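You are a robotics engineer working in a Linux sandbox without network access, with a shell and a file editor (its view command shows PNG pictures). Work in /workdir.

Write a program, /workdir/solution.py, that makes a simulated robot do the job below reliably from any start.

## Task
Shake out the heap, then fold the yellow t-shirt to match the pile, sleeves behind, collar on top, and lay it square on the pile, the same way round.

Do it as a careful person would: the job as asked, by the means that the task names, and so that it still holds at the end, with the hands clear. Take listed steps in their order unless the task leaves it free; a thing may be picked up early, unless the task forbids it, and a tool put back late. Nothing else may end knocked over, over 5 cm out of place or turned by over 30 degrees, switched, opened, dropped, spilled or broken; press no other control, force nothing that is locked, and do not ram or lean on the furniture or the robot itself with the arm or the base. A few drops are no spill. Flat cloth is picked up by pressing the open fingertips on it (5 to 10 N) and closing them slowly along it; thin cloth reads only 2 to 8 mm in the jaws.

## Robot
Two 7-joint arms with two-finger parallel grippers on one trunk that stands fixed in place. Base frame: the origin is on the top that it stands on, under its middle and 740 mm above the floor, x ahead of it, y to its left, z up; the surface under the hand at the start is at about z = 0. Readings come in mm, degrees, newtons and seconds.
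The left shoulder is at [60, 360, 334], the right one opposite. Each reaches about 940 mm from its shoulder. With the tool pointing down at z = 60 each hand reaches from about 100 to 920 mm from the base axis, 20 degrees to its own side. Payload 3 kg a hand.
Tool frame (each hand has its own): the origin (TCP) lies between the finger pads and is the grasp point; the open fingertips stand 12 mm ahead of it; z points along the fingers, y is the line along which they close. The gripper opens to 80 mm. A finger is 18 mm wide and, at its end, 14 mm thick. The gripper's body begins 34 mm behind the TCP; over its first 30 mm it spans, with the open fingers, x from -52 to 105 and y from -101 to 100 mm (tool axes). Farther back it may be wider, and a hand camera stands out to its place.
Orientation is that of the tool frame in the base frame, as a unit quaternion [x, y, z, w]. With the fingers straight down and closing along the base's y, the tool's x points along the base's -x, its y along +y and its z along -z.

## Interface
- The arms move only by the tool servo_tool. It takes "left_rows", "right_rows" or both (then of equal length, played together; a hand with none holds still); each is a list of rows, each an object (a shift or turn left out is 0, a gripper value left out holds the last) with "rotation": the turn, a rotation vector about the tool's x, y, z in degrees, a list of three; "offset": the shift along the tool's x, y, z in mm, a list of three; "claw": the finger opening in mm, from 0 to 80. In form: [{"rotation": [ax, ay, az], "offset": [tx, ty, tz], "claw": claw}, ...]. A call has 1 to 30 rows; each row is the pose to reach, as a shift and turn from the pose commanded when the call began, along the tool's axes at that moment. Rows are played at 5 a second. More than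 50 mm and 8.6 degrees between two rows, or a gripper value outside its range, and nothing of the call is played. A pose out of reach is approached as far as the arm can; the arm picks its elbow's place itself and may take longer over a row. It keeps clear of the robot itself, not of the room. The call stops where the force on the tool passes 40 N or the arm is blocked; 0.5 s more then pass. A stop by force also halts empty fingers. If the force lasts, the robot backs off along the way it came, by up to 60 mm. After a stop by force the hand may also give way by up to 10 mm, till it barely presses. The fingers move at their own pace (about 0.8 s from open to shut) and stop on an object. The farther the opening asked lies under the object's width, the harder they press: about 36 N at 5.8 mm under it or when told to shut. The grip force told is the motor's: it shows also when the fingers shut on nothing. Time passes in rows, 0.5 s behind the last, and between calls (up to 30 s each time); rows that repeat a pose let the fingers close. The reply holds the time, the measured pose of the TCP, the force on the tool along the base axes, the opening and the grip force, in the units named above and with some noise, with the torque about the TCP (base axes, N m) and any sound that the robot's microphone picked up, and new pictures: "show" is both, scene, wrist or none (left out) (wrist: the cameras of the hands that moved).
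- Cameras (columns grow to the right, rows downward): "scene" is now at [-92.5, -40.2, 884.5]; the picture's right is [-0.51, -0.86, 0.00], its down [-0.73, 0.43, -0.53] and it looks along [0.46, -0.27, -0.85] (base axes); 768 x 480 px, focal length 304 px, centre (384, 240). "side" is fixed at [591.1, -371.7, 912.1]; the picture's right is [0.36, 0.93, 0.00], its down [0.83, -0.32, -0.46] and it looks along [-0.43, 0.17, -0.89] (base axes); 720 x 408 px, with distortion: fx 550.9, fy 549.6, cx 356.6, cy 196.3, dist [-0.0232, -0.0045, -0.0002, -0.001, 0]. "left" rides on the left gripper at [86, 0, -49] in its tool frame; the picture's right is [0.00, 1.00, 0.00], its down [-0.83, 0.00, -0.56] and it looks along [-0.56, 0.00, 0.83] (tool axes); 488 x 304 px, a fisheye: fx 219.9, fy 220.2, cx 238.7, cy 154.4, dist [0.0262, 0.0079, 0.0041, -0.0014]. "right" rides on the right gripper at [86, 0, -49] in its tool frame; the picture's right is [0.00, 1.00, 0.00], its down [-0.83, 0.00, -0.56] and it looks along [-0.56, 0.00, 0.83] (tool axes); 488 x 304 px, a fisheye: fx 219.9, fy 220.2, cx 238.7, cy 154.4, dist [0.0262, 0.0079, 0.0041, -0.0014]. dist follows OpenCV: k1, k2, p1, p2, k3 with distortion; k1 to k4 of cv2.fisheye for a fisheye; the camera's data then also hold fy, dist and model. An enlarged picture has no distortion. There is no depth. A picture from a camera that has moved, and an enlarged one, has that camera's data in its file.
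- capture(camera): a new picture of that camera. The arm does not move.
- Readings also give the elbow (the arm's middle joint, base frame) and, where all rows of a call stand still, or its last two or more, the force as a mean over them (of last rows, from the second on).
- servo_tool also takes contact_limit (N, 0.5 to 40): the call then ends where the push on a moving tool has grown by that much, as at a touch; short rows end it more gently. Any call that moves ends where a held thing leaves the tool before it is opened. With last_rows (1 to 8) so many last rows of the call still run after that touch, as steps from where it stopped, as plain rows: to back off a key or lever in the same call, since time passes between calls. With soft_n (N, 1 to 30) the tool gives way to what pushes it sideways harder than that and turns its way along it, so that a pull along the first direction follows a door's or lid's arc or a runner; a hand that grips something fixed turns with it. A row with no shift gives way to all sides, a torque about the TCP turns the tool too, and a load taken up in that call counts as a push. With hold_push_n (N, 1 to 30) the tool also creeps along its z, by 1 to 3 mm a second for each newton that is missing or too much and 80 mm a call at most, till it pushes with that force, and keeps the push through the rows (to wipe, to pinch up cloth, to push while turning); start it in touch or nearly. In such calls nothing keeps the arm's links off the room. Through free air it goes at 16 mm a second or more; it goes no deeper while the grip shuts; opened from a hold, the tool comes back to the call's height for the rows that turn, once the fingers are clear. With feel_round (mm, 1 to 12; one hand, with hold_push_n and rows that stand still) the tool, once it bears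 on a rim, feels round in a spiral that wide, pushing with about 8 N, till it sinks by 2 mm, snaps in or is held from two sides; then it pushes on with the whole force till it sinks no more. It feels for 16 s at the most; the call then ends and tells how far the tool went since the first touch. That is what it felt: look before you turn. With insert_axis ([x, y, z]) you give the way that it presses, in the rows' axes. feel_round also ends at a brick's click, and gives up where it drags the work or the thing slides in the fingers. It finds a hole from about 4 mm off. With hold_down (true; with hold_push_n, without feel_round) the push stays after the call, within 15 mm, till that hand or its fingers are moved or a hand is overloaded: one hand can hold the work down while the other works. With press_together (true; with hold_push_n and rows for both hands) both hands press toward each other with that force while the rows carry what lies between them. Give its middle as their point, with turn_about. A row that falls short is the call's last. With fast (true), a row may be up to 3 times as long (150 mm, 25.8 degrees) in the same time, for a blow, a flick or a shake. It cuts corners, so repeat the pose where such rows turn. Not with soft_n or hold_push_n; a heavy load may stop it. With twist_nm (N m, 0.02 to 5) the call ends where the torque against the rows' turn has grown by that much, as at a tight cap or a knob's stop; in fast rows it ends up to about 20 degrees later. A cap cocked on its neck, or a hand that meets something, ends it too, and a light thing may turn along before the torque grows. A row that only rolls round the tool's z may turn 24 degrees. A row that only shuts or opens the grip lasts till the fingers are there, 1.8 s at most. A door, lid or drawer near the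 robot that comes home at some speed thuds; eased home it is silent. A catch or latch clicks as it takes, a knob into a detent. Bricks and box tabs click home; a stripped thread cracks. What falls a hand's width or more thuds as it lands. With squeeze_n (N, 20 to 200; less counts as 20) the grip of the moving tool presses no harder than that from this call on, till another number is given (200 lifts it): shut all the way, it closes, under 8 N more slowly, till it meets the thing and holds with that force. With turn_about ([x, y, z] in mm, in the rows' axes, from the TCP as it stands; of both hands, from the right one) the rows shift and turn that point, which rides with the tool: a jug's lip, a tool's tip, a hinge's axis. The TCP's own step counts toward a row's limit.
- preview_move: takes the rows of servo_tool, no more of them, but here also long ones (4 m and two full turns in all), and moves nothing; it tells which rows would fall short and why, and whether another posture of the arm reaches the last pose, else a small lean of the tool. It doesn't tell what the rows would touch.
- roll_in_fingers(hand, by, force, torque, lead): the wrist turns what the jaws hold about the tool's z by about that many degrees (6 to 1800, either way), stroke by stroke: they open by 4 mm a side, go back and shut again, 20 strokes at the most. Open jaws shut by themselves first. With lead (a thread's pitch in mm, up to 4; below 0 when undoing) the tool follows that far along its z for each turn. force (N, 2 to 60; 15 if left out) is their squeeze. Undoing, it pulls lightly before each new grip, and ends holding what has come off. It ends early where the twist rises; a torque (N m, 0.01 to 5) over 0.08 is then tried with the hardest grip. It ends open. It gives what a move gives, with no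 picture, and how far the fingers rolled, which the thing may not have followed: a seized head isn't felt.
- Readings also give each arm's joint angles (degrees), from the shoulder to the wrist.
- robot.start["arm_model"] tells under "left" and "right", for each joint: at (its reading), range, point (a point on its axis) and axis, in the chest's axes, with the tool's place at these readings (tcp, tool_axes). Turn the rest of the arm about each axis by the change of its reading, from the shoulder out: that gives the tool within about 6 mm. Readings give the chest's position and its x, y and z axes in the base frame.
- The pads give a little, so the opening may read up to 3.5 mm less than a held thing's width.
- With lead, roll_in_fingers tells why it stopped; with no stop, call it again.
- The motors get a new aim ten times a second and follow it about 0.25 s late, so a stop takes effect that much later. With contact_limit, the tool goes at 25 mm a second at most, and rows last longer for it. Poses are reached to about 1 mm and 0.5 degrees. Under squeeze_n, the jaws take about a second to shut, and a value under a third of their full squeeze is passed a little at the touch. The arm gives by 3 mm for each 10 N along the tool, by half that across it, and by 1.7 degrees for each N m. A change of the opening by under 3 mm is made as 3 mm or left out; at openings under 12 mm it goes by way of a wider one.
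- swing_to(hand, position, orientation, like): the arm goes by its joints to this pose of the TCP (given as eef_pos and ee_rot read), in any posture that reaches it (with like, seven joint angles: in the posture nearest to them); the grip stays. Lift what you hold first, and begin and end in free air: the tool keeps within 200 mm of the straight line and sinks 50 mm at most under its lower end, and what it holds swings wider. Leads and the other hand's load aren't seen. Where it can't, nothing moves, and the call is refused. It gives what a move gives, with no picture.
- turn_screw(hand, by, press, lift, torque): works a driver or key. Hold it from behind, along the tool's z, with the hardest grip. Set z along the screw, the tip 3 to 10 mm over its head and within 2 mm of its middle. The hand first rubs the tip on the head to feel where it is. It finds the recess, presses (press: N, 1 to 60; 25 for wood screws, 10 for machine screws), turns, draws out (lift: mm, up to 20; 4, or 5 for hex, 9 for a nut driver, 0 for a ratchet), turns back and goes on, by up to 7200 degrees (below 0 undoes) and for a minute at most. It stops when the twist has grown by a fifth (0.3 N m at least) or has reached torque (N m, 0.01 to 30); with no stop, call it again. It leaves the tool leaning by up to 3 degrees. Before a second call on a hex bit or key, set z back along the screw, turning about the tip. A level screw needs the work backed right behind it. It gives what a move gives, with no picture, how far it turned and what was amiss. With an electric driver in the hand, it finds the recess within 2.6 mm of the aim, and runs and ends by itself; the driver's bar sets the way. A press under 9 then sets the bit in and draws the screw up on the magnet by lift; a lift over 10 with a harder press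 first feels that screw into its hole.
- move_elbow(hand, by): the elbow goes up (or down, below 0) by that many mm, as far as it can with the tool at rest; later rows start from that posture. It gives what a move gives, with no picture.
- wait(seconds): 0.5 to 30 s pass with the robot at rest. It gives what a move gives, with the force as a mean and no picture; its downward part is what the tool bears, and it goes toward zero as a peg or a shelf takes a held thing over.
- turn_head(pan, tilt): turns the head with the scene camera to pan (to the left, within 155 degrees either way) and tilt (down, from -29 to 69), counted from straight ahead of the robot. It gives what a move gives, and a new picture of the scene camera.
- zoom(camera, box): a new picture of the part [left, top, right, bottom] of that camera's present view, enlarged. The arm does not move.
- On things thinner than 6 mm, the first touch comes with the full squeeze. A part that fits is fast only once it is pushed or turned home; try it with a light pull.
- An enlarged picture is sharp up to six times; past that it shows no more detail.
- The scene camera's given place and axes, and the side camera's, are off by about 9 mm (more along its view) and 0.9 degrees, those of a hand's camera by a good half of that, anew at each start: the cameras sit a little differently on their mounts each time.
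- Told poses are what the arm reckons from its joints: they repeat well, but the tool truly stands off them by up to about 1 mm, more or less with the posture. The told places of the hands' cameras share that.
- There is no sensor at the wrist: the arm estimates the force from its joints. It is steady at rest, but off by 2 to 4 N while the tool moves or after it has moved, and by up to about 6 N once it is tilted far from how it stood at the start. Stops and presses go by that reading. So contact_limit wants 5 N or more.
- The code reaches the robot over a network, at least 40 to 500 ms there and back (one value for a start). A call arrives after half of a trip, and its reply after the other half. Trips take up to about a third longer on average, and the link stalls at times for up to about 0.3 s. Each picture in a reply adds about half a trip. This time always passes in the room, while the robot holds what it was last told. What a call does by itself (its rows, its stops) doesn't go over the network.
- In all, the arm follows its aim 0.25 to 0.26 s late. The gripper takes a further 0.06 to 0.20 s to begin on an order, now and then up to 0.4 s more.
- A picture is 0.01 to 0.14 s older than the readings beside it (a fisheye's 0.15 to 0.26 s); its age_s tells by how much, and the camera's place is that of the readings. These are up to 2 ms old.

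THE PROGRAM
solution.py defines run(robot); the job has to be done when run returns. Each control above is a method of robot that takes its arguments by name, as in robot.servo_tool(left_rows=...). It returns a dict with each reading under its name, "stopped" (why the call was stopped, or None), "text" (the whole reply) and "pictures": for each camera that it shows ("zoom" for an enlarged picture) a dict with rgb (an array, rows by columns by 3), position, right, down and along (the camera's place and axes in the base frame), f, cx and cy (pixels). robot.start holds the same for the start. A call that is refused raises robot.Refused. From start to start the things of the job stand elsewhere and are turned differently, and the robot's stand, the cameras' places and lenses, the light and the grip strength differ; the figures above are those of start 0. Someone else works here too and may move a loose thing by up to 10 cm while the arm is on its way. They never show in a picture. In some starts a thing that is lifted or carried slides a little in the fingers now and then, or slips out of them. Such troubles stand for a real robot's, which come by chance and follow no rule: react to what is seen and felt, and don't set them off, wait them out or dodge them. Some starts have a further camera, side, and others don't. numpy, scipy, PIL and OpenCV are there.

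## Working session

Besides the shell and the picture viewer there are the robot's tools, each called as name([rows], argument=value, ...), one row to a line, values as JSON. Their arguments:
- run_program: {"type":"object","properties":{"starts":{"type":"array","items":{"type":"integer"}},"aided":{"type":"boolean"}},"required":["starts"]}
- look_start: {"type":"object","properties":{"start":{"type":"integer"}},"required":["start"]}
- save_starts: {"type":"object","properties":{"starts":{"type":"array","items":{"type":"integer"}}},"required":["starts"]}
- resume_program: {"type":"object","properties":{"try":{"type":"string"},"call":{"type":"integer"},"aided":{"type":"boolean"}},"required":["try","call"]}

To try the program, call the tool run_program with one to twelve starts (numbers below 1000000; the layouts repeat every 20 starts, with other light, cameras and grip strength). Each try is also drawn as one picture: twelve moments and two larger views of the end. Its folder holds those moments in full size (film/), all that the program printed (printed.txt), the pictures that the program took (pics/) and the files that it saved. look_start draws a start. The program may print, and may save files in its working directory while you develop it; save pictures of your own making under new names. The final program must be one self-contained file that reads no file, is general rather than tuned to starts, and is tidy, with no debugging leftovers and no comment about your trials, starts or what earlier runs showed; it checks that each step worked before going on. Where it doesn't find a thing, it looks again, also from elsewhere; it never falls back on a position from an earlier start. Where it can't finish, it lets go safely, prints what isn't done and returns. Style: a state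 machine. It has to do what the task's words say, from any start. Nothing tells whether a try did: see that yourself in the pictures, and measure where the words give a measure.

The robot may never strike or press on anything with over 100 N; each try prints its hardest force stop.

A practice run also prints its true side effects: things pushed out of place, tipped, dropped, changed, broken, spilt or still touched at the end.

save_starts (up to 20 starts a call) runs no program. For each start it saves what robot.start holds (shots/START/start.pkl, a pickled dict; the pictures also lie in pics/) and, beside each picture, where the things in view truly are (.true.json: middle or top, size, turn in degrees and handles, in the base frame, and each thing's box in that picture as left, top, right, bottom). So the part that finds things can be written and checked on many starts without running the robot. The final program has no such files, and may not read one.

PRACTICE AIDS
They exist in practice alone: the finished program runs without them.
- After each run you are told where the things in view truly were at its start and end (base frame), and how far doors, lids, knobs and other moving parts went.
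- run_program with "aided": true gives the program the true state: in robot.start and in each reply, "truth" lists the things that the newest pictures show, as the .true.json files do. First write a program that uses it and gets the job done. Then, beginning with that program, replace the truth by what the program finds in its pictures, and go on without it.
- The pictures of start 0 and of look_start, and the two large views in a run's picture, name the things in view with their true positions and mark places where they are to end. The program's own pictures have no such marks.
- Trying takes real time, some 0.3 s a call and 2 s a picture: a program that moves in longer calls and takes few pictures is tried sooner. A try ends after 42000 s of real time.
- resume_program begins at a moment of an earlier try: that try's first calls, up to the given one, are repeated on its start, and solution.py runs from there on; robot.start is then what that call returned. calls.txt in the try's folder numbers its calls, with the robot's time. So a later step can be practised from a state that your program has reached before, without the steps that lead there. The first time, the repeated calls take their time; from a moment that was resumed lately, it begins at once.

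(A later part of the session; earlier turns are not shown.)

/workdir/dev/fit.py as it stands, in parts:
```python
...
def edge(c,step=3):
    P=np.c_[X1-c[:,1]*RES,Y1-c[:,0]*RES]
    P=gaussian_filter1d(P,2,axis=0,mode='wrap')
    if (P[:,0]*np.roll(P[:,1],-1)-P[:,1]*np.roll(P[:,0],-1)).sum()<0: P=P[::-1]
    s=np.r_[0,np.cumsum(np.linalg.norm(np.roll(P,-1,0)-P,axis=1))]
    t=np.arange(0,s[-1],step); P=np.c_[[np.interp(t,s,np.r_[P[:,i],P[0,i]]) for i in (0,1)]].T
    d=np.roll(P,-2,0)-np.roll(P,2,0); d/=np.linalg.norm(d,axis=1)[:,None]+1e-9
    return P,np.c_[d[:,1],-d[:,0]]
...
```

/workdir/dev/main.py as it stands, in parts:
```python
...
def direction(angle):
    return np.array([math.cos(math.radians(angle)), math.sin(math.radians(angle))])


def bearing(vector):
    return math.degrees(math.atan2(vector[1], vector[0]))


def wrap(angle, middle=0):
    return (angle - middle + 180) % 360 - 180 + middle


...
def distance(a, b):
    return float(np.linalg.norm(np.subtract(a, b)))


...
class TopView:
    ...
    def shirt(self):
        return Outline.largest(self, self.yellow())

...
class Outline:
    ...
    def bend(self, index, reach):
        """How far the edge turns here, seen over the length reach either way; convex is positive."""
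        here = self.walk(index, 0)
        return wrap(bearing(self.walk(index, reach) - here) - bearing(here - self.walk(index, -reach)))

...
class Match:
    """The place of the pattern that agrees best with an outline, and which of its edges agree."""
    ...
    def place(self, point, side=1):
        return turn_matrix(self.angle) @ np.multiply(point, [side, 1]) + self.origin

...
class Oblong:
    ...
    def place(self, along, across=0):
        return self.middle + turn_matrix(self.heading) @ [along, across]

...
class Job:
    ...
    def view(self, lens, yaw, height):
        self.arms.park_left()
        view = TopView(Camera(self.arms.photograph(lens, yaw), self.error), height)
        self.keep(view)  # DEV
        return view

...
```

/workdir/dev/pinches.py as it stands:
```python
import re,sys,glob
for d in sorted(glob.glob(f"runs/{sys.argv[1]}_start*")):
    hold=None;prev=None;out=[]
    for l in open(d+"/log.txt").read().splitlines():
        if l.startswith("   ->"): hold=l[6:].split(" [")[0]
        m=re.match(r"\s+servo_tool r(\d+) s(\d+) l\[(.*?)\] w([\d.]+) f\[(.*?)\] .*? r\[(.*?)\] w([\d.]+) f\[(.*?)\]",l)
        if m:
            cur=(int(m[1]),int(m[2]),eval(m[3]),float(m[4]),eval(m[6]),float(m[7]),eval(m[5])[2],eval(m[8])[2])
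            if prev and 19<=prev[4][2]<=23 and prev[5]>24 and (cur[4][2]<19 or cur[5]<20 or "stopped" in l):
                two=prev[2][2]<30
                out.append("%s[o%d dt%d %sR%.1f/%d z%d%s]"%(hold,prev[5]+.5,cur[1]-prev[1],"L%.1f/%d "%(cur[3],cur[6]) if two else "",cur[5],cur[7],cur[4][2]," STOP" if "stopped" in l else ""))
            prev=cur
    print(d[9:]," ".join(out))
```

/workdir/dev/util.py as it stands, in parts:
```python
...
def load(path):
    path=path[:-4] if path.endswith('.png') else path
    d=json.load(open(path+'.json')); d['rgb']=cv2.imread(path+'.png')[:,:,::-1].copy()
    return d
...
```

View /tmp/a.png

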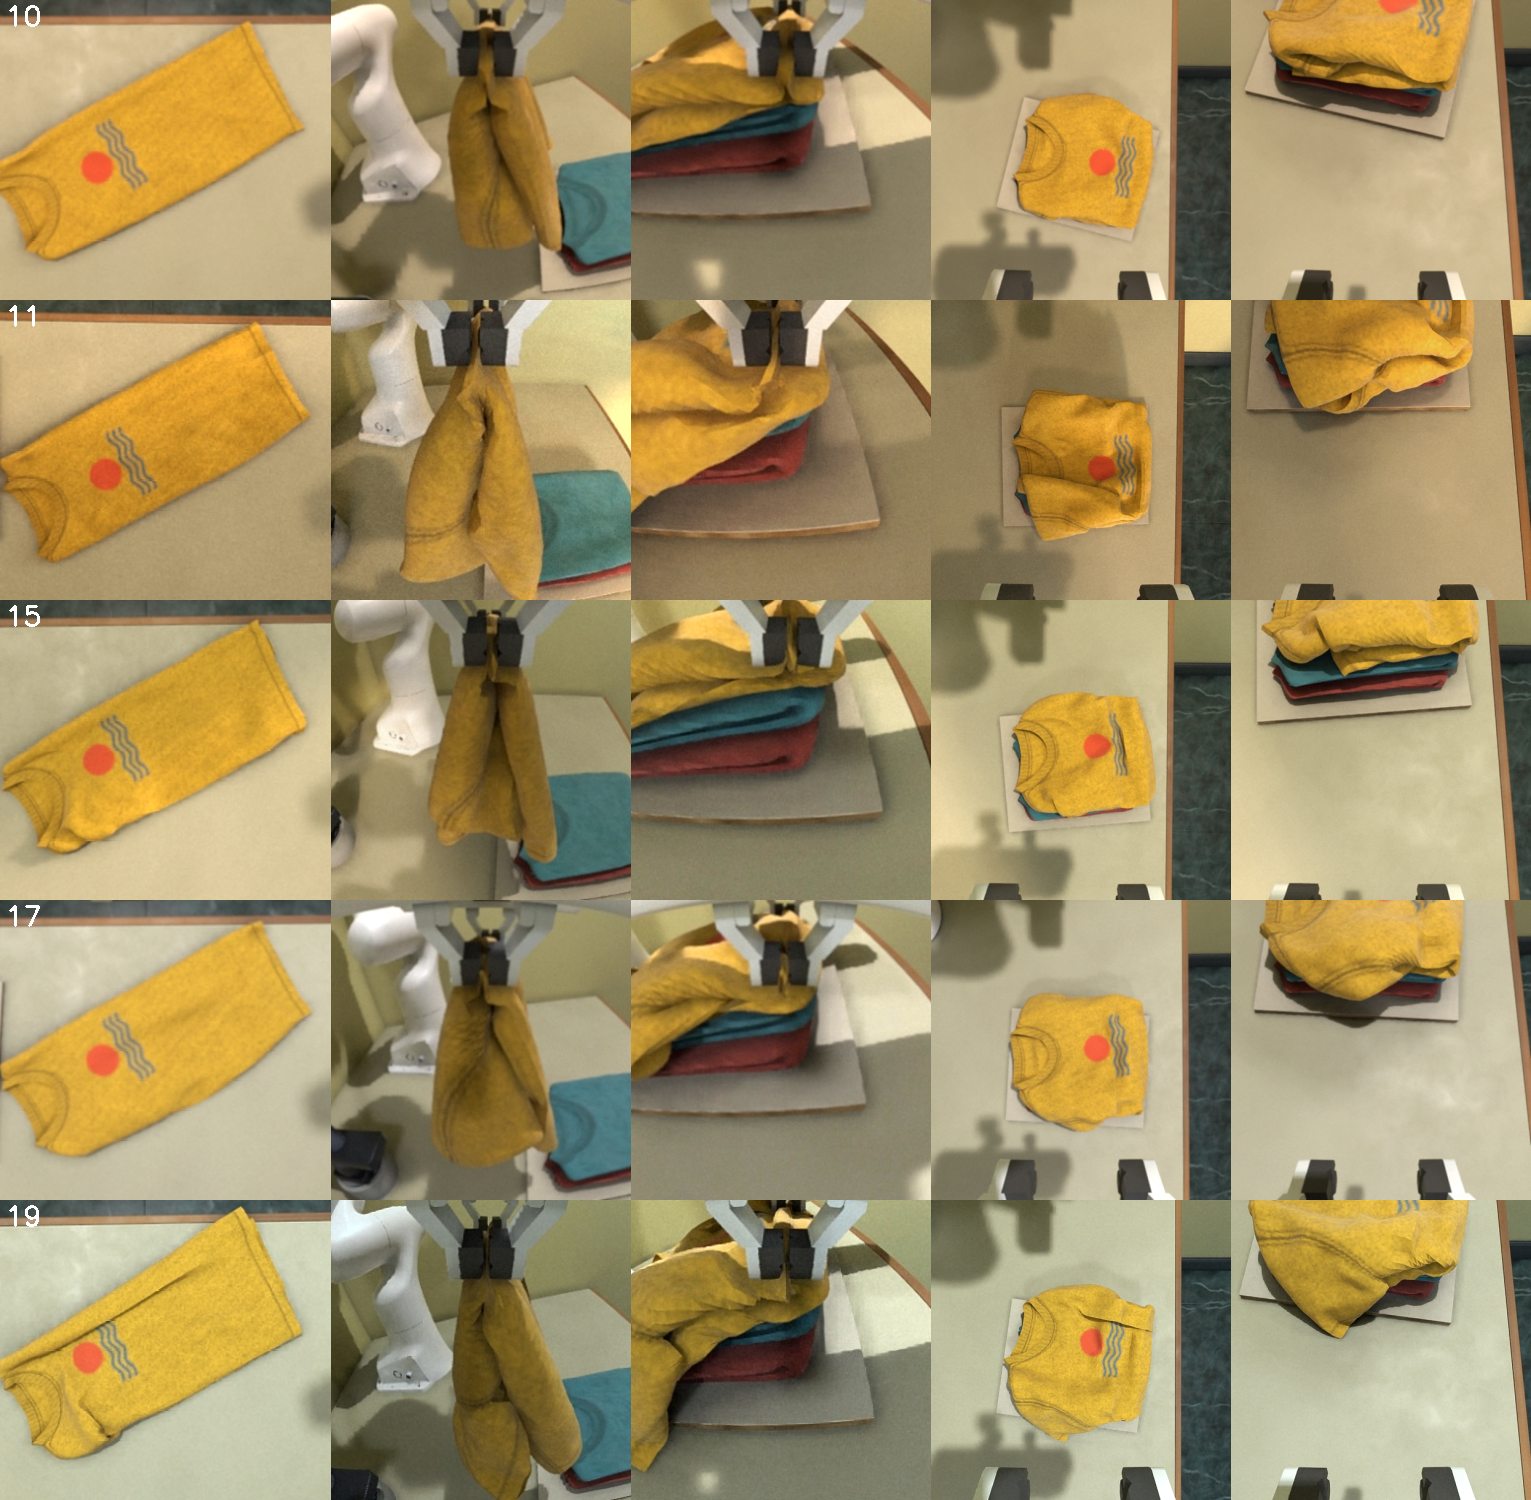

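```bash
cd /workdir; python3 - <<'EOF'
import json,glob
for n in range(20):
    fs=glob.glob(f'shots/{n}/pics/*scene*.true.json')+glob.glob(f'shots/{n}/*scene*.true.json')
    t=json.load(open(fs[0]))
    t=t if isinstance(t,list) else t.get('things',t)
    p=[x for x in t if 'teal' in x['name'] or ('folded' in x['name'] and x.get('centre',[0,0,0])[2]>30)]
    b=[x for x in t if 'board' in x['name']]
    print(n,p[0]['name'],p[0]['centre'],p[0]['yaw'],p[0]['size'],b[0]['size'] if b else None,b[0]['yaw'] if b else None)
EOF
sed -n 1,200p dev/base.py | grep -n "class Kin" -A45; cat dev/build.py
```

```text
0 folded teal t-shirt [420.0, 117.0, 39.0] 103.0 [189.0, 229.0, 21.0] [220.0, 270.0, 8.0] 102.0
1 folded teal t-shirt [393.0, 162.0, 39.0] 91.0 [189.0, 229.0, 21.0] [220.0, 270.0, 8.0] 90.0
2 folded teal t-shirt [369.0, 38.0, 39.0] 76.0 [189.0, 229.0, 21.0] [220.0, 270.0, 8.0] 75.0
3 folded teal t-shirt [422.0, 75.0, 39.0] 68.0 [189.0, 229.0, 21.0] [220.0, 270.0, 8.0] 66.0
4 folded teal t-shirt [409.0, 111.0, 39.0] 99.0 [189.0, 229.0, 21.0] [220.0, 270.0, 8.0] 97.0
5 folded teal t-shirt [373.0, 139.0, 39.0] 112.0 [189.0, 229.0, 21.0] [220.0, 270.0, 8.0] 111.0
6 folded teal t-shirt [417.0, 143.0, 39.0] 109.0 [189.0, 229.0, 21.0] [220.0, 270.0, 8.0] 108.0
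7 folded teal t-shirt [383.0, 138.0, 39.0] 114.0 [189.0, 229.0, 21.0] [220.0, 270.0, 8.0] 112.0
8 folded teal t-shirt [444.0, 94.0, 39.0] 87.0 [189.0, 229.0, 21.0] [220.0, 270.0, 8.0] 86.0
9 folded teal t-shirt [370.0, 58.0, 39.0] 60.0 [189.0, 229.0, 21.0] [220.0, 270.0, 8.0] 59.0
10 folded teal t-shirt [433.0, 101.0, 39.0] 78.0 [189.0, 229.0, 21.0] [220.0, 270.0, 8.0] 76.0
11 folded teal t-shirt [423.0, 61.0, 39.0] 93.0 [189.0, 229.0, 21.0] [220.0, 270.0, 8.0] 91.0
12 folded teal t-shirt [444.0, 58.0, 39.0] 79.0 [189.0, 229.0, 21.0] [220.0, 270.0, 8.0] 77.0
13 folded teal t-shirt [423.0, 80.0, 39.0] 79.0 [189.0, 229.0, 21.0] [220.0, 270.0, 8.0] 78.0
14 folded teal t-shirt [432.0, 44.0, 39.0] 103.0 [189.0, 229.0, 21.0] [220.0, 270.0, 8.0] 102.0
15 folded teal t-shirt [436.0, 98.0, 39.0] 96.0 [189.0, 229.0, 21.0] [220.0, 270.0, 8.0] 95.0
16 folded teal t-shirt [366.0, 169.0, 39.0] 110.0 [189.0, 229.0, 21.0] [220.0, 270.0, 8.0] 108.0
17 folded teal t-shirt [405.0, 60.0, 39.0] 88.0 [189.0, 229.0, 21.0] [220.0, 270.0, 8.0] 86.0
18 folded teal t-shirt [416.0, 126.0, 39.0] 106.0 [189.0, 229.0, 21.0] [220.0, 270.0, 8.0] 105.0
19 folded teal t-shirt [420.0, 82.0, 39.0] 83.0 [189.0, 229.0, 21.0] [220.0, 270.0, 8.0] 82.0
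109:class Kin:
110-    def __init__(self, model, chest):
111-        self.at = np.array(model["at"]); self.rng = np.array(model["range"])
112-        self.pt = np.array(model["point"]) + chest; self.ax = np.array(model["axis"], float)
113-        self.ax /= np.linalg.norm(self.ax, axis=1)[:, None]
114-        self.tcp = np.array(model["tcp"]) + chest
115-        self.R0 = Rot.from_matrix(np.array(model["tool_axes"]).T).as_matrix()
116-
117-    def fk(self, q):
118-        R = np.eye(3); t = np.zeros(3); P = []; A = []
119-        for p, a, d in zip(self.pt, self.ax, np.radians(q - self.at)):
120-            P.append(R @ p + t); A.append(R @ a)
121-            S = cv2.Rodrigues(a * d)[0]
122-            t = t + R @ (p - S @ p); R = R @ S
123-        return R @ self.tcp + t, R @ self.R0, np.array(P), np.array(A)
124-
125-    def ik(self, pos, rot, q0=None, q3=0.0):
126-        q = (self.at if q0 is None else np.array(q0, float)).copy()
127-        q[2] = q3
128-        free = [0, 1, 3, 4, 5, 6]
129-        Rg = rot.as_matrix()
130-        for _ in range(60):
131-            p, R, P, A = self.fk(q)
132-            e = np.r_[(pos - p) / 300, cv2.Rodrigues(Rg @ R.T)[0].ravel()]
133-            if np.abs(e).max() < 1e-3:
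134-                return q
135-            J = np.vstack([np.cross(A, p - P).T / 300, A.T])[:, free]
136-            d = np.degrees(J.T @ np.linalg.solve(J @ J.T + 1e-3 * np.eye(6), e))
137-            q[free] += d * min(1, 25 / np.abs(d).max())
138-            q = np.clip(q, self.rng[:, 0] + 2, self.rng[:, 1] - 2)
139-        return None
140-
141-
142-def yellow(rgb):
143-    f = cv2.GaussianBlur(rgb, (0, 0), 1.0).astype(np.float32) + 4
144-    r, g, b = f[..., 0], f[..., 1], f[..., 2]
145-    return (b < 0.52 * g) & (g > 0.52 * r) & (g < 1.0 * r) & (r > 35)
import sys
s=open('/workdir/dev/main.py').read()
if sys.argv[1:]==['final']:
    s=''.join(l for l in s.splitlines(True) if not l.rstrip().endswith('# DEV'))
    import re
    s=re.sub(r'\n{3,}(    def )',r'\n\n\1',s); s=re.sub(r'\n{4,}',r'\n\n\n',s)
open('/workdir/solution.py','w').write(s)
```

```bash
cd /workdir; for n in 10 11 15 17 19 24 36; do echo == $n; sed -n '/^LAY_ON_PILE/,$p' runs/017_start$n/log.txt | grep -E "servo_tool|TROUBLE|^pile|TEXT" | cut -c1-200 | head -7; done; grep -h RESULT runs/016_*/log.txt | sort | cut -c1-120 | head -80
```

```text
== 10
pile [433.5 100.7] 78.9 222 x 183 h 35.0 -70.0 [{'name': 'folded teal t-shirt', 'centre': [433.0, 101.0, 39.0], 'size': [189.0, 229.0, 21.0], 'yaw': 78.0, 'tilt': 0, 'foot_top_z': [29.0, 50.0]}]
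  servo_tool r3712 s222 l[492,-236,21] w38.2 f[0,-1,2] q[49,60,5] el[263,120,422] r[363,-307,20] w37.8 f[-2,0,1] q[10,16,-2] el[224,-336,615] 
  servo_tool r3962 s229 l[491,-238,18] w4.1 f[1,0,9] q[49,60,5] el[262,119,421] r[364,-307,17] w6.7 f[-1,-1,8] q[10,17,-2] el[230,-334,612] 
  servo_tool r4051 s232 l[492,-235,244] w4.0 f[-1,0,0] q[41,47,12] el[264,158,491] r[364,-307,247] w6.5 f[-2,0,0] q[-2,-31,12] el[-33,-339,646] 
  servo_tool r4192 s236 l[300,201,301] w4.0 f[-1,1,0] q[31,-35,1] el[-39,417,640] r[273,58,299] w6.3 f[-1,1,-1] q[34,-16,23] el[32,-340,659] 
  servo_tool r4329 s241 l[542,154,71] w4.0 f[0,-1,3] q[23,27,-1] el[262,276,577] r[514,10,73] w6.3 f[-1,2,4] q[20,32,16] el[274,-258,558] 
  servo_tool r4618 s248 l[542,154,175] w35.8 f[0,-1,2] q[22,15,-1] el[211,299,617] r[514,10,176] w36.4 f[0,1,-2] q[18,20,18] el[227,-278,603] 
== 11
pile [426.   61.5] 92.3 221 x 183 h 36.7 -70.0 [{'name': 'folded teal t-shirt', 'centre': [423.0, 61.0, 39.0], 'size': [189.0, 229.0, 21.0], 'yaw': 93.0, 'tilt': 0, 'foot_top_z': [29.0, 50.0]}]
  servo_tool r3707 s226 l[495,-247,21] w38.1 f[-2,-1,1] q[49,62,5] el[264,116,410] r[374,-315,21] w37.5 f[0,-1,1] q[6,16,3] el[225,-338,615] 
  servo_tool r3834 s229 l[495,-249,18] w5.3 f[-2,-1,10] q[49,62,5] el[263,115,408] r[375,-314,17] w3.7 f[0,-2,10] q[7,17,2] el[231,-337,611] 
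  servo_tool r3951 s232 l[496,-247,244] w5.0 f[-1,0,0] q[43,50,11] el[262,148,478] r[374,-315,246] w3.7 f[0,-1,-2] q[8,-30,0] el[-25,-373,649] 
  servo_tool r4098 s237 l[294,125,302] w4.7 f[-2,-1,0] q[40,-35,5] el[-33,428,640] r[297,-14,302] w3.7 f[1,-2,0] q[45,-24,7] el[13,-392,656] 
  servo_tool r4288 s241 l[519,136,73] w4.7 f[-2,1,7] q[-6,29,29] el[277,342,577] r[524,-4,73] w3.7 f[-1,0,1] q[32,33,2] el[262,-230,556] 
  servo_tool r4424 s245 l[518,135,177] w35.6 f[-2,0,0] q[-10,15,34] el[215,340,621] r[524,-4,176] w35.6 f[-1,-1,-1] q[31,21,2] el[222,-257,598] 
== 15
pile [435.5  96.4] 98.9 223 x 182 h 35.0 -70.0 [{'name': 'folded teal t-shirt', 'centre': [436.0, 98.0, 39.0], 'size': [189.0, 229.0, 21.0], 'yaw': 96.0, 'tilt': 0, 'foot_top_z': [29.0, 50.0]}]
  servo_tool r5033 s307 l[495,-253,21] w38.2 f[2,-2,1] q[45,64,11] el[274,123,403] r[370,-320,22] w37.8 f[1,0,2] q[6,16,0] el[223,-344,616] 
  servo_tool r5073 s310 l[496,-254,17] w5.5 f[4,-1,8] q[45,64,11] el[275,123,399] r[370,-320,16] w5.1 f[0,1,9] q[6,18,0] el[233,-344,611] 
  servo_tool r5118 s312 l[494,-252,245] w5.5 f[2,0,-1] q[40,52,18] el[271,150,468] r[370,-320,248] w5.1 f[1,0,-2] q[-1,-31,8] el[-31,-347,647] 
  servo_tool r5195 s317 l[297,148,301] w5.5 f[2,-3,0] q[31,-36,10] el[-50,409,638] r[318,6,302] w4.7 f[1,1,-1] q[35,-18,14] el[30,-357,659] 
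  servo_tool r5314 s321 l[521,181,72] w5.5 f[0,0,6] q[-1,24,20] el[262,337,589] r[542,40,71] w4.7 f[1,1,2] q[26,39,11] el[288,-229,528] 
  servo_tool r5691 s329 l[520,181,174] w36.3 f[1,0,0] q[-3,11,22] el[198,337,629] r[541,40,175] w36.7 f[1,1,-1] q[25,29,12] el[255,-249,571] 
== 17
pile [403.   60.6] 90.0 220 x 182 h 34.9 -70.0 [{'name': 'folded teal t-shirt', 'centre': [405.0, 60.0, 39.0], 'size': [189.0, 229.0, 21.0], 'yaw': 88.0, 'tilt': 0, 'foot_top_z': [29.0, 50.0]}]
  servo_tool r5047 s330 l[493,-254,21] w38.3 f[-1,0,2] q[45,63,11] el[273,123,404] r[359,-330,22] w38.4 f[1,0,1] q[1,15,6] el[222,-349,617] 
  servo_tool r5101 s333 l[492,-256,17] w3.3 f[-1,1,11] q[45,64,11] el[273,122,401] r[360,-329,15] w3.6 f[3,-3,22] q[1,17,6] el[233,-349,611] 
  servo_tool r5152 s336 l[493,-253,243] w3.2 f[-1,0,1] q[40,55,19] el[277,146,452] r[360,-330,247] w3.6 f[0,0,0] q[12,-31,-6] el[-27,-387,648] 
  servo_tool r5229 s341 l[254,138,298] w3.1 f[-2,-1,0] q[27,-37,20] el[-69,393,632] r[250,-17,300] w3.5 f[1,-2,-2] q[53,-30,1] el[5,-430,648] 
  servo_tool r5480 s347 l[498,137,70] w3.0 f[-1,0,3] q[4,25,21] el[260,318,589] r[499,-15,71] w3.5 f[1,-1,0] q[36,29,-1] el[244,-228,570] 
  servo_tool r5783 s354 l[498,137,175] w36.0 f[-1,0,-1] q[1,11,24] el[194,324,630] r[499,-16,175] w36.5 f[1,0,-2] q[36,17,-2] el[201,-261,611] 
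== 19
pile [421.6  81.7] 85.2 221 x 182 h 40.5 -70.0 [{'name': 'folded teal t-shirt', 'centre': [420.0, 82.0, 39.0], 'size': [189.0, 229.0, 21.0], 'yaw': 83.0, 'tilt': 0, 'foot_top_z': [29.0, 50.0]}]
  servo_tool r5279 s393 l[499,-244,22] w37.4 f[0,-2,2] q[49,62,5] el[264,117,412] r[370,-322,21] w38.1 f[-2,-3,0] q[4,16,0] el[226,-348,615] 
  servo_tool r5377 s395 l[499,-246,17] w6.1 f[2,0,10] q[48,62,5] el[265,117,409] r[372,-322,16] w2.7 f[0,-2,9] q[5,18,-1] el[234,-347,610] 
  servo_tool r5523 s398 l[500,-244,244] w5.8 f[-2,-1,1] q[43,50,11] el[265,148,475] r[370,-322,245] w2.6 f[-1,-1,-1] q[-6,-31,13] el[-30,-332,647] 
  servo_tool r5689 s404 l[278,170,306] w5.1 f[-1,-2,1] q[34,-36,5] el[-41,420,639] r[266,18,305] w2.6 f[1,0,-2] q[31,-24,23] el[-9,-364,653] 
  servo_tool r5813 s408 l[523,149,76] w5.1 f[-1,-1,1] q[22,25,1] el[251,281,587] r[511,-1,76] w2.6 f[0,-2,1] q[17,32,18] el[275,-266,561] 
  servo_tool r5903 s412 l[523,150,180] w36.2 f[1,-1,0] q[21,12,1] el[198,304,625] r[511,-2,180] w35.5 f[-2,0,-2] q[15,20,20] el[226,-285,605] 
== 24
pile [408.7 112.4] 101.0 222 x 181 h 38.6 -70.0 [{'name': 'folded teal t-shirt', 'centre': [409.0, 111.0, 39.0], 'size': [189.0, 229.0, 21.0], 'yaw': 99.0, 'tilt': 0, 'foot_top_z': [29.0, 50.0]}]
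  servo_tool r3743 s218 l[499,-248,22] w38.1 f[0,1,0] q[48,63,7] el[268,119,406] r[371,-318,22] w37.8 f[0,2,4] q[5,16,3] el[224,-342,616] 
  servo_tool r3860 s221 l[499,-250,17] w4.3 f[1,0,9] q[48,63,6] el[267,117,403] r[372,-318,17] w3.5 f[0,4,12] q[5,17,3] el[231,-341,612] 
  servo_tool r3961 s224 l[499,-246,244] w4.3 f[0,-2,-2] q[42,51,13] el[267,149,473] r[370,-319,248] w3.5 f[0,2,-1] q[6,-31,2] el[-30,-367,648] 
  servo_tool r4120 s229 l[267,158,307] w3.8 f[0,0,-1] q[36,-36,7] el[-40,422,639] r[295,16,304] w3.2 f[0,1,1] q[48,-19,3] el[40,-375,660] 
  servo_tool r4191 s231 l[268,158,306] w3.8 f[0,-1,-1] q[80,-42,-33] el[75,525,615] r[295,16,304] w3.2 f[-1,1,2] q[48,-19,3] el[40,-375,660] stopped in row 1 (left hand): the arm was blocked; the comm
TROUBLE stopped in row 1 (left hand): the arm was blocked; the commanded pose is now the measured one
== 36
pile [367.3 170.6] 110.4 222 x 181 h 37.9 -70.0 [{'name': 'folded teal t-shirt', 'centre': [366.0, 169.0, 39.0], 'size': [189.0, 229.0, 21.0], 'yaw': 110.0, 'tilt': 0, 'foot_top_z': [29.0, 50.0]}]
  servo_tool r3805 s256 l[508,-262,20] w38.2 f[-2,-1,2] q[45,68,11] el[276,118,377] r[376,-329,21] w38.3 f[-2,0,0] q[4,16,4] el[226,-343,615] 
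  servo_tool r3932 s259 l[508,-264,16] w3.8 f[-1,0,10] q[46,69,11] el[275,117,373] r[377,-328,17] w4.3 f[-1,0,8] q[3,17,5] el[232,-343,611] 
  servo_tool r4028 s262 l[507,-261,243] w3.6 f[1,2,1] q[41,55,17] el[273,142,452] r[377,-330,247] w4.3 f[0,-1,0] q[12,-31,-7] el[-29,-389,647] 
  servo_tool r4197 s267 l[199,186,305] w3.4 f[-1,0,3] q[31,-37,18] el[-63,403,634] r[252,50,302] w4.0 f[-2,0,-3] q[69,-19,-15] el[71,-391,659] 
  servo_tool r4299 s271 l[264,211,252] w3.4 f[0,1,0] q[73,-38,-40] el[68,515,621] r[315,73,253] w4.0 f[-1,1,-3] q[66,1,-18] el[117,-292,649] stopped in row 7 (left hand): the arm was blocked (forearm 
TROUBLE stopped in row 7 (left hand): the arm was blocked (forearm on something outside); the commanded pose is now the measured one
RESULT (366, 169, 20) {'l': 0, 'r': -12, 'cap': 15} 25 OK
RESULT (366, 169, 20) {'l': 0, 'r': -12, 'cap': 15} 25 OK
RESULT (366, 169, 20) {'l': 0, 'r': -12, 'cap': 25} 25 OK
RESULT (366, 169, 20) {'l': 0, 'r': -12, 'cap': 25} 45 OK
RESULT (366, 169, 20) {'l': 0, 'r': -12, 'cap': 35} 25 OK
RESULT (366, 169, 20) {'l': 3, 'r': -16, 'cap': 15} 45 BAD 5
RESULT (366, 169, 20) {'l': 3, 'r': -16, 'cap': 15} 45 BAD 5
RESULT (366, 169, 20) {'l': 3, 'r': -16, 'cap': 25} 25 OK
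RESULT (366, 169, 20) {'l': 3, 'r': -16, 'cap': 35} 25 OK
RESULT (366, 169, 20) {'l': 3, 'r': -16, 'cap': 35} 25 OK
RESULT (366, 169, 20) {'l': 6, 'r': -6, 'cap': 15} 25 BAD 5
RESULT (366, 169, 20) {'l': 6, 'r': -6, 'cap': 15} 25 BAD 5
RESULT (366, 169, 20) {'l': 6, 'r': -6, 'cap': 15} 25 BAD 5
RESULT (366, 169, 20) {'l': 6, 'r': -6, 'cap': 15} 45 TROUBLE stopped in row 2 (left hand): the arm was blocked (upper a
RESULT (366, 169, 20) {'l': 6, 'r': -6, 'cap': 25} 45 OK
RESULT (366, 169, 20) {'l': 6, 'r': -6, 'cap': 35} 25 OK
RESULT (366, 169, 20) {'l': 6, 'r': -6, 'cap': 35} 25 OK
RESULT (366, 169, 20) {'l': 9, 'r': -9, 'cap': 15} 25 BAD 4
RESULT (366, 169, 20) {'l': 9, 'r': -9, 'cap': 35} 25 BAD 15
RESULT (366, 169, 20) {'l': 9, 'r': -9, 'cap': 35} 25 BAD 15
RESULT (366, 38, -14) {'l': 0, 'r': -12, 'cap': 35} 25 OK
RESULT (366, 38, -14) {'l': 3, 'r': -16, 'cap': 25} 25 OK
RESULT (366, 38, -14) {'l': 3, 'r': -16, 'cap': 25} 45 OK
RESULT (366, 38, -14) {'l': 3, 'r': -16, 'cap': 35} 25 OK
RESULT (366, 38, -14) {'l': 6, 'r': -6, 'cap': 15} 25 OK
RESULT (366, 38, -14) {'l': 6, 'r': -6, 'cap': 25} 25 OK
RESULT (366, 38, -14) {'l': 6, 'r': -6, 'cap': 25} 25 OK
RESULT (366, 38, -14) {'l': 9, 'r': -9, 'cap': 15} 25 OK
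RESULT (366, 38, -14) {'l': 9, 'r': -9, 'cap': 15} 45 OK
RESULT (366, 38, -14) {'l': 9, 'r': -9, 'cap': 25} 25 OK
RESULT (368, 160, -10) {'l': 0, 'r': -12, 'cap': 25} 45 BAD 5
RESULT (368, 160, -10) {'l': 3, 'r': -16, 'cap': 15} 45 BAD 4
RESULT (368, 160, -10) {'l': 3, 'r': -16, 'cap': 25} 25 OK
RESULT (368, 160, -10) {'l': 6, 'r': -6, 'cap': 15} 25 BAD 5
RESULT (368, 160, -10) {'l': 6, 'r': -6, 'cap': 15} 25 BAD 5
RESULT (368, 160, -10) {'l': 9, 'r': -9, 'cap': 25} 25 OK
RESULT (368, 160, -10) {'l': 9, 'r': -9, 'cap': 25} 45 BAD 5
RESULT (368, 160, -10) {'l': 9, 'r': -9, 'cap': 35} 25 OK
RESULT (368, 160, -10) {'l': 9, 'r': -9, 'cap': 35} 45 OK
RESULT (368, 160, -10) {'l': 9, 'r': -9, 'cap': 35} 45 OK
RESULT (370, 58, -30) {'l': 0, 'r': -12, 'cap': 15} 25 OK
RESULT (370, 58, -30) {'l': 0, 'r': -12, 'cap': 25} 45 OK
RESULT (370, 58, -30) {'l': 3, 'r': -16, 'cap': 15} 25 OK
RESULT (370, 58, -30) {'l': 6, 'r': -6, 'cap': 15} 45 OK
RESULT (370, 58, -30) {'l': 6, 'r': -6, 'cap': 15} 45 OK
RESULT (370, 58, -30) {'l': 6, 'r': -6, 'cap': 35} 25 OK
RESULT (370, 58, -30) {'l': 6, 'r': -6, 'cap': 35} 45 OK
RESULT (370, 58, -30) {'l': 6, 'r': -6, 'cap': 35} 45 OK
RESULT (370, 58, -30) {'l': 9, 'r': -9, 'cap': 15} 45 OK
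RESULT (370, 58, -30) {'l': 9, 'r': -9, 'cap': 25} 45 OK
RESULT (373, 139, 22) {'l': 0, 'r': -12, 'cap': 15} 25 OK
RESULT (373, 139, 22) {'l': 0, 'r': -12, 'cap': 15} 25 OK
RESULT (373, 139, 22) {'l': 3, 'r': -16, 'cap': 15} 45 OK
RESULT (373, 139, 22) {'l': 3, 'r': -16, 'cap': 25} 45 OK
RESULT (373, 139, 22) {'l': 6, 'r': -6, 'cap': 15} 25 OK
RESULT (373, 139, 22) {'l': 6, 'r': -6, 'cap': 15} 25 OK
RESULT (373, 139, 22) {'l': 6, 'r': -6, 'cap': 35} 25 OK
RESULT (373, 139, 22) {'l': 9, 'r': -9, 'cap': 15} 25 BAD 5
RESULT (373, 139, 22) {'l': 9, 'r': -9, 'cap': 15} 45 BAD 5
RESULT (373, 139, 22) {'l': 9, 'r': -9, 'cap': 35} 45 OK
RESULT (385, 170, 5) {'l': 0, 'r': -12, 'cap': 15} 45 BAD 5
RESULT (385, 170, 5) {'l': 0, 'r': -12, 'cap': 25} 45 OK
RESULT (385, 170, 5) {'l': 3, 'r': -16, 'cap': 15} 45 BAD 5
RESULT (385, 170, 5) {'l': 3, 'r': -16, 'cap': 35} 25 OK
RESULT (385, 170, 5) {'l': 6, 'r': -6, 'cap': 15} 45 TROUBLE stopped in row 2 (left hand): the arm was blocked (upper ar
RESULT (385, 170, 5) {'l': 6, 'r': -6, 'cap': 25} 45 OK
RESULT (385, 170, 5) {'l': 6, 'r': -6, 'cap': 35} 25 OK
RESULT (385, 170, 5) {'l': 9, 'r': -9, 'cap': 15} 25 BAD 5
RESULT (385, 170, 5) {'l': 9, 'r': -9, 'cap': 25} 25 OK
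RESULT (385, 170, 5) {'l': 9, 'r': -9, 'cap': 25} 25 OK
```

```bash
cd /workdir; for n in 10 11 15 17; do python3 -c "
import json,glob
j=json.load(open(sorted(glob.glob('runs/017_start$n/top_*.json'))[-1]))
for t in j['truth']:
    if 'yellow' in t['name'] or 'teal' in t['name']: print({k:v for k,v in t.items() if k not in ('box',)})
"; done; cat runs/017_start15/printed.txt | tail -20; python3 dev/pinches.py 017 | cut -c1-220 | head -70
```

```text
{'name': 'yellow t-shirt', 'centre': [451.0, 107.0, 60.0], 'corners': [[551.0, 177.0, 58.0], [370.0, 217.0, 52.0], [340.0, 25.0, 71.0], [531.0, -2.0, 57.0]], 'top_z': 91.0, 'own_corners': [[365.0, 68.0, 58.0], [388.0, 215.0, 16.0], [383.0, 168.0, 56.0], [406.0, 94.0, 57.0]], 'lies_open': 0.32, 'neck': [335.0, 125.0, 51.0]}
{'name': 'folded teal t-shirt', 'centre': [433.0, 101.0, 39.0], 'size': [189.0, 229.0, 21.0], 'yaw': 78.0, 'tilt': 0, 'foot_top_z': [29.0, 50.0]}
{'name': 'yellow t-shirt', 'centre': [438.0, 53.0, 61.0], 'corners': [[536.0, -24.0, 50.0], [532.0, 152.0, 58.0], [350.0, 171.0, 68.0], [367.0, -74.0, 47.0]], 'top_z': 98.0, 'own_corners': [[373.0, -48.0, 10.0], [353.0, 149.0, 69.0], [376.0, 69.0, 55.0], [360.0, -31.0, 61.0]], 'lies_open': 0.32, 'neck': [327.0, 38.0, 51.0]}
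{'name': 'folded teal t-shirt', 'centre': [423.0, 61.0, 39.0], 'size': [189.0, 229.0, 21.0], 'yaw': 93.0, 'tilt': 0, 'foot_top_z': [29.0, 50.0]}
{'name': 'yellow t-shirt', 'centre': [462.0, 112.0, 63.0], 'corners': [[564.0, 41.0, 55.0], [534.0, 206.0, 68.0], [348.0, 191.0, 45.0], [356.0, 25.0, 54.0]], 'top_z': 97.0, 'own_corners': [[403.0, 46.0, 51.0], [361.0, 186.0, 46.0], [419.0, 100.0, 62.0], [424.0, 64.0, 59.0]], 'lies_open': 0.29, 'neck': [339.0, 102.0, 51.0]}
{'name': 'folded teal t-shirt', 'centre': [436.0, 98.0, 39.0], 'size': [189.0, 229.0, 21.0], 'yaw': 96.0, 'tilt': 0, 'foot_top_z': [29.0, 50.0]}
{'name': 'yellow t-shirt', 'centre': [418.0, 68.0, 60.0], 'corners': [[508.0, 167.0, 51.0], [312.0, 180.0, 39.0], [308.0, -11.0, 61.0], [511.0, -31.0, 56.0]], 'top_z': 94.0, 'own_corners': [[356.0, 14.0, 57.0], [352.0, 173.0, 34.0], [346.0, 97.0, 58.0], [389.0, -7.0, 70.0]], 'lies_open': 0.34, 'neck': [287.0, 61.0, 51.0]}
{'name': 'folded teal t-shirt', 'centre': [405.0, 60.0, 39.0], 'size': [189.0, 229.0, 21.0], 'yaw': 87.0, 'tilt': 0, 'foot_top_z': [29.0, 50.0]}
start10 point[o34 dt7 R6.7/10 z18] ends[o34 dt6 L4.3/9 R6.5/9 z14] side[o34 dt7 L3.1/9 R2.3/9 z17] fold line[o34 dt6 L5.2/8 R5.2/10 z15] middle[o38 dt7 L4.1/9 R6.7/8 z17]
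start11 point[o34 dt6 R4.7/8 z18] ends[o34 dt7 L4.3/10 R6.5/9 z16] side[o34 dt7 L2.2/11 R7.1/9 z16] fold line[o34 dt7 L6.8/10 R2.5/3 z15] middle[o38 dt3 L5.3/10 R3.7/10 z17]
start12 point[o34 dt2 R5.3/10 z20] ends[o34 dt6 L6.6/10 R6.3/9 z16] point[o34 dt7 R6.5/11 z20] ends[o34 dt6 L7.5/9 R3.9/9 z16] point[o34 dt7 R6.1/10 z16]
start13 ends[o34 dt7 L7.6/9 R4.4/10 z17] point[o35 dt6 R5.3/9 z17] ends[o34 dt7 L5.1/9 R3.9/20 z14] sleeves[o34 dt3 L3.5/9 R3.2/9 z15]
start15 point[o34 dt3 R4.7/7 z15] ends[o34 dt7 L5.9/9 R3.5/8 z15] diagonal[o34 dt3 L5.5/9 R3.1/8 z14] point[o34 dt2 R5.1/7 z16] ends[o34 dt6 L5.1/10 R3.9/8 z15] side[o34 dt2 L2.3/9 R3.1/9 z16] fold line[o34 dt3 L3.5/10 R
start17 point[o34 dt7 R5.5/9 z15] ends[o34 dt6 L6.4/9 R3.4/9 z17] point[o34 dt7 R4.6/9 z16] ends[o34 dt7 L4.4/10 R5.6/9 z16] side[o39 dt3 L3.5/8 R4.4/5 z18] fold line[o34 dt5 L3.4/10 R2.4/11 z15] middle[o38 dt3 L3.3/11 R
start18 point[o34 dt6 R3.2/8 z16] point[o34 dt7 R6.8/9 z16] point[o34 dt7 R6.4/9 z15] ends[o34 dt6 L7.2/9 R4.8/9 z16] ends[o39 dt6 L4.8/1 R3.6/2 z16 STOP]
start19 point[o34 dt3 R4.5/11 z20] ends[o34 dt6 L7.4/2 R3.4/3 z16 STOP] ends[o39 dt6 L6.4/7 R4.3/4 z17] side[o34 dt7 L4.2/8 R4.3/8 z16] side[o34 dt6 L3.4/9 R6.6/8 z15] side[o34 dt6 L5.0/9 R5.0/9 z16] fold line[o34 dt6 L3
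start21 point[o34 dt6 R5.5/8 z17] ends[o34 dt3 L1.7/9 R3.1/8 z17] point[o34 dt6 R7.7/9 z19] ends[o34 dt7 L3.6/10 R6.7/9 z16]
start22 point[o34 dt7 R6.4/9 z15] ends[o34 dt7 L4.2/9 R3.2/10 z16] diagonal[o34 dt3 L4.7/9 R3.2/8 z15] point[o34 dt3 R5.2/9 z17] ends[o34 dt3 L4.8/9 R4.3/9 z18] point[o34 dt2 R4.0/9 z18]
start24 point[o34 dt7 R7.0/11 z20] ends[o34 dt7 L5.4/10 R6.2/9 z16] side[o34 dt6 L4.6/9 R5.1/10 z17] fold line[o34 dt7 L4.3/9 R3.0/9 z15] middle[o38 dt3 L4.3/9 R3.5/12 z17]
start36 point[o34 dt3 R4.7/10 z19] ends[o34 dt7 L5.8/9 R4.7/9 z16] side[o34 dt7 L2.2/9 R6.1/9 z16] fold line[o34 dt7 L3.1/9 R3.2/3 z16] middle[o38 dt3 L3.8/10 R4.3/8 z17]
```

```bash
cd /workdir; cat > dev/t_tri.py <<'EOF'
import sys,glob,json,re,numpy as np,io
sys.path.insert(0,'/workdir/dev')
import main as M
from t_opt import view
M.LOG=io.StringIO()
for run in sys.argv[1:]:
  for d in sorted(glob.glob(f'/workdir/runs/{run}_start*')):
    n=int(d.split('start')[-1]); parts=re.split(r'^look ',open(d+'/log.txt').read(),flags=re.M)[1:]
    for prev,part in zip(parts,parts[1:]):
        m=re.search(r'-> ([a-z ]+) \[',prev)
        if not m or m[1] not in('ends','diagonal','sleeves') or 'TROUBLE' in prev: continue
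        l=[x for x in prev.splitlines() if x.startswith('  servo_tool')][-2]
        L=np.array(eval(re.search(r' l(\[.*?\])',l)[1])[:2],float); R=np.array(eval(re.search(r' r(\[.*?\])',l)[1])[:2],float)
        k=int(part.split()[0]); o=view(run,n,k).shirt(); t=[x for x in json.load(open(f'{d}/top_{k:02d}.json'))['truth'] if 'own_corners' in x][0]
        pts=np.array(t['own_corners']+[t['neck']])[:,:2]; names=['H0','H1','T2','T3','N']
        lab=lambda p:'%s/%d'%(names[np.linalg.norm(pts-p,axis=1).argmin()],np.linalg.norm(pts-p,axis=1).min())
        out=M.direction(M.bearing(L-R)-90); i=(o.edge@out).argmax(); a=o.edge[i]
        mt=M.Match(o); me=M.Match(o,-38)
        print('%s %d.%d %-8s L %-7s R %-7s apex %-7s span %d depth %d dL %d dR %d bend %d area %d | %d@%d  exp %d@%d Hgap %d'%(run,n,k,m[1],lab(L),lab(R),lab(a),M.distance(L,R),(a-L)@out,M.distance(a,L),M.distance(a,R),o.bend(i,21),o.area/1000,mt.score,M.wrap(mt.angle),me.score,M.wrap(me.angle),M.distance(me.place(M.HEM_CORNER),R)))
EOF
python3 dev/t_tri.py 011 017
```

```text
011 0.3 ends     L T2/88   R H0/52   apex T3/3    span 480 depth 263 dL 457 dR 284 bend 54 area 89 | 869@-38  exp 1069@-38 Hgap 60
011 1.3 ends     L T2/25   R H0/69   apex T3/4    span 384 depth 305 dL 431 dR 315 bend 32 area 94 | 1032@-36  exp 1232@-36 Hgap 91
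011 1.8 ends     L N/78    R H0/47   apex T2/9    span 397 depth 305 dL 312 dR 449 bend 55 area 97 | 903@8  exp 903@8 Hgap 215
011 14.3 ends     L T2/34   R H0/27   apex T3/7    span 434 depth 281 dL 392 dR 325 bend 55 area 84 | 720@-22  exp 920@-22 Hgap 75
011 16.3 ends     L T2/46   R H0/18   apex T3/7    span 500 depth 277 dL 453 dR 311 bend 53 area 100 | 1070@-38  exp 1270@-38 Hgap 20
011 2.3 ends     L T2/29   R T3/32   apex H1/13   span 467 depth 290 dL 301 dR 483 bend 45 area 106 | 1127@93  exp 1127@93 Hgap 491
011 2.4 diagonal L T2/18   R H0/8    apex T3/13   span 484 depth 255 dL 435 dR 286 bend 8 area 85 | 734@-43  exp 934@-43 Hgap 53
011 3.3 ends     L T2/5    R H0/25   apex T3/9    span 478 depth 246 dL 436 dR 273 bend 69 area 85 | 709@-38  exp 909@-38 Hgap 53
011 3.6 ends     L H0/37   R N/81    apex T3/8    span 466 depth 216 dL 298 dR 339 bend 69 area 71 | 460@11  exp 598@-56 Hgap 128
011 4.3 ends     L T2/15   R H0/22   apex T3/24   span 501 depth 270 dL 447 dR 306 bend 3 area 99 | 1027@-46  exp 1227@-46 Hgap 50
011 5.3 ends     L T2/44   R T3/3    apex H0/110  span 439 depth 287 dL 372 dR 350 bend 3 area 124 | 1115@101  exp 1115@101 Hgap 494
011 5.4 diagonal L T2/102  R H0/45   apex T3/3    span 474 depth 270 dL 441 dR 297 bend 71 area 88 | 772@-37  exp 972@-37 Hgap 36
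011 5.8 ends     L T3/47   R H1/13   apex T2/13   span 410 depth 268 dL 379 dR 303 bend 9 area 87 | 717@-36  exp 917@-36 Hgap 39
011 6.3 ends     L T2/39   R H0/11   apex T3/7    span 500 depth 251 dL 428 dR 294 bend 54 area 85 | 831@-37  exp 1031@-37 Hgap 35
011 7.3 ends     L N/83    R H0/3    apex T2/7    span 351 depth 190 dL 191 dR 379 bend 34 area 72 | 438@76  exp 597@-17 Hgap 215
011 7.5 ends     L T2/56   R H0/12   apex T3/28   span 479 depth 233 dL 379 dR 293 bend 2 area 81 | 730@-39  exp 930@-39 Hgap 62
011 8.3 ends     L T2/26   R H0/37   apex T3/95   span 501 depth 258 dL 378 dR 342 bend 4 area 97 | 1009@-50  exp 1209@-50 Hgap 77
011 9.6 ends     L T2/29   R H0/22   apex H1/15   span 449 depth 190 dL 276 dR 312 bend 71 area 56 | 493@56  exp 506@-58 Hgap 277
017 10.3 ends     L T2/9    R H0/28   apex T3/4    span 489 depth 261 dL 407 dR 316 bend 56 area 83 | 788@-34  exp 988@-34 Hgap 23
017 11.3 ends     L T2/8    R H0/14   apex T3/12   span 471 depth 246 dL 409 dR 286 bend 2 area 85 | 822@-42  exp 1022@-42 Hgap 59
017 12.3 ends     L T2/32   R T3/22   apex H1/12   span 394 depth 257 dL 294 dR 359 bend 31 area 88 | 883@86  exp 883@86 Hgap 385
017 12.5 ends     L T2/15   R H0/27   apex H1/6    span 433 depth 208 dL 298 dR 302 bend 68 area 64 | 515@64  exp 515@64 Hgap 312
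017 13.3 ends     L N/92    R H1/24   apex T2/4    span 318 depth 211 dL 255 dR 275 bend 63 area 56 | 454@-18  exp 654@-18 Hgap 60
017 13.5 ends     L H1/32   R T3/24   apex T2/58   span 458 depth 236 dL 266 dR 410 bend 2 area 101 | 951@-109  exp 951@-109 Hgap 323
017 13.6 sleeves  L T2/19   R T3/24   apex H1/69   span 456 depth 284 dL 322 dR 417 bend 10 area 100 | 1008@98  exp 1008@98 Hgap 475
017 15.3 ends     L T2/22   R T3/40   apex H1/120  span 464 depth 280 dL 326 dR 408 bend 8 area 103 | 1092@97  exp 1092@97 Hgap 496
017 15.4 diagonal L T2/20   R H0/36   apex T3/4    span 490 depth 241 dL 390 dR 303 bend 69 area 64 | 456@-21  exp 656@-21 Hgap 41
017 15.6 ends     L T2/12   R H0/5    apex T3/4    span 492 depth 265 dL 428 dR 308 bend 64 area 87 | 886@-35  exp 1086@-35 Hgap 27
017 17.3 ends     L T2/40   R H0/7    apex T3/6    span 459 depth 217 dL 386 dR 258 bend 32 area 76 | 670@-41  exp 870@-41 Hgap 87
017 17.5 ends     L T2/29   R H0/13   apex T3/8    span 470 depth 230 dL 421 dR 258 bend 22 area 82 | 734@-43  exp 934@-43 Hgap 79
017 19.4 ends     L T2/39   R H0/30   apex T3/5    span 470 depth 274 dL 441 dR 301 bend 53 area 92 | 939@-35  exp 1139@-35 Hgap 45
017 21.4 ends     L N/18    R H0/48   apex H1/86   span 497 depth 225 dL 429 dR 261 bend 70 area 67 | 445@134  exp 445@134 Hgap 383
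017 21.6 ends     L N/37    R H1/35   apex T3/6    span 445 depth 222 dL 277 dR 357 bend 60 area 81 | 449@1  exp 608@-44 Hgap 76
017 22.3 ends     L T2/50   R T3/42   apex H0/12   span 455 depth 297 dL 466 dR 312 bend 53 area 105 | 1093@106  exp 1093@106 Hgap 473
017 22.4 diagonal L T2/42   R H0/28   apex T3/2    span 476 depth 263 dL 435 dR 293 bend 65 area 81 | 671@-34  exp 871@-34 Hgap 49
017 22.6 ends     L H0/1    R N/56    apex H1/6    span 475 depth 207 dL 277 dR 357 bend 72 area 75 | 661@156  exp 661@156 Hgap 458
017 24.3 ends     L T2/3    R H0/32   apex T3/21   span 426 depth 240 dL 421 dR 253 bend 11 area 88 | 755@-47  exp 955@-47 Hgap 96
017 36.3 ends     L T2/53   R H0/21   apex T3/5    span 433 depth 277 dL 390 dR 319 bend 52 area 86 | 774@-30  exp 974@-30 Hgap 39
```

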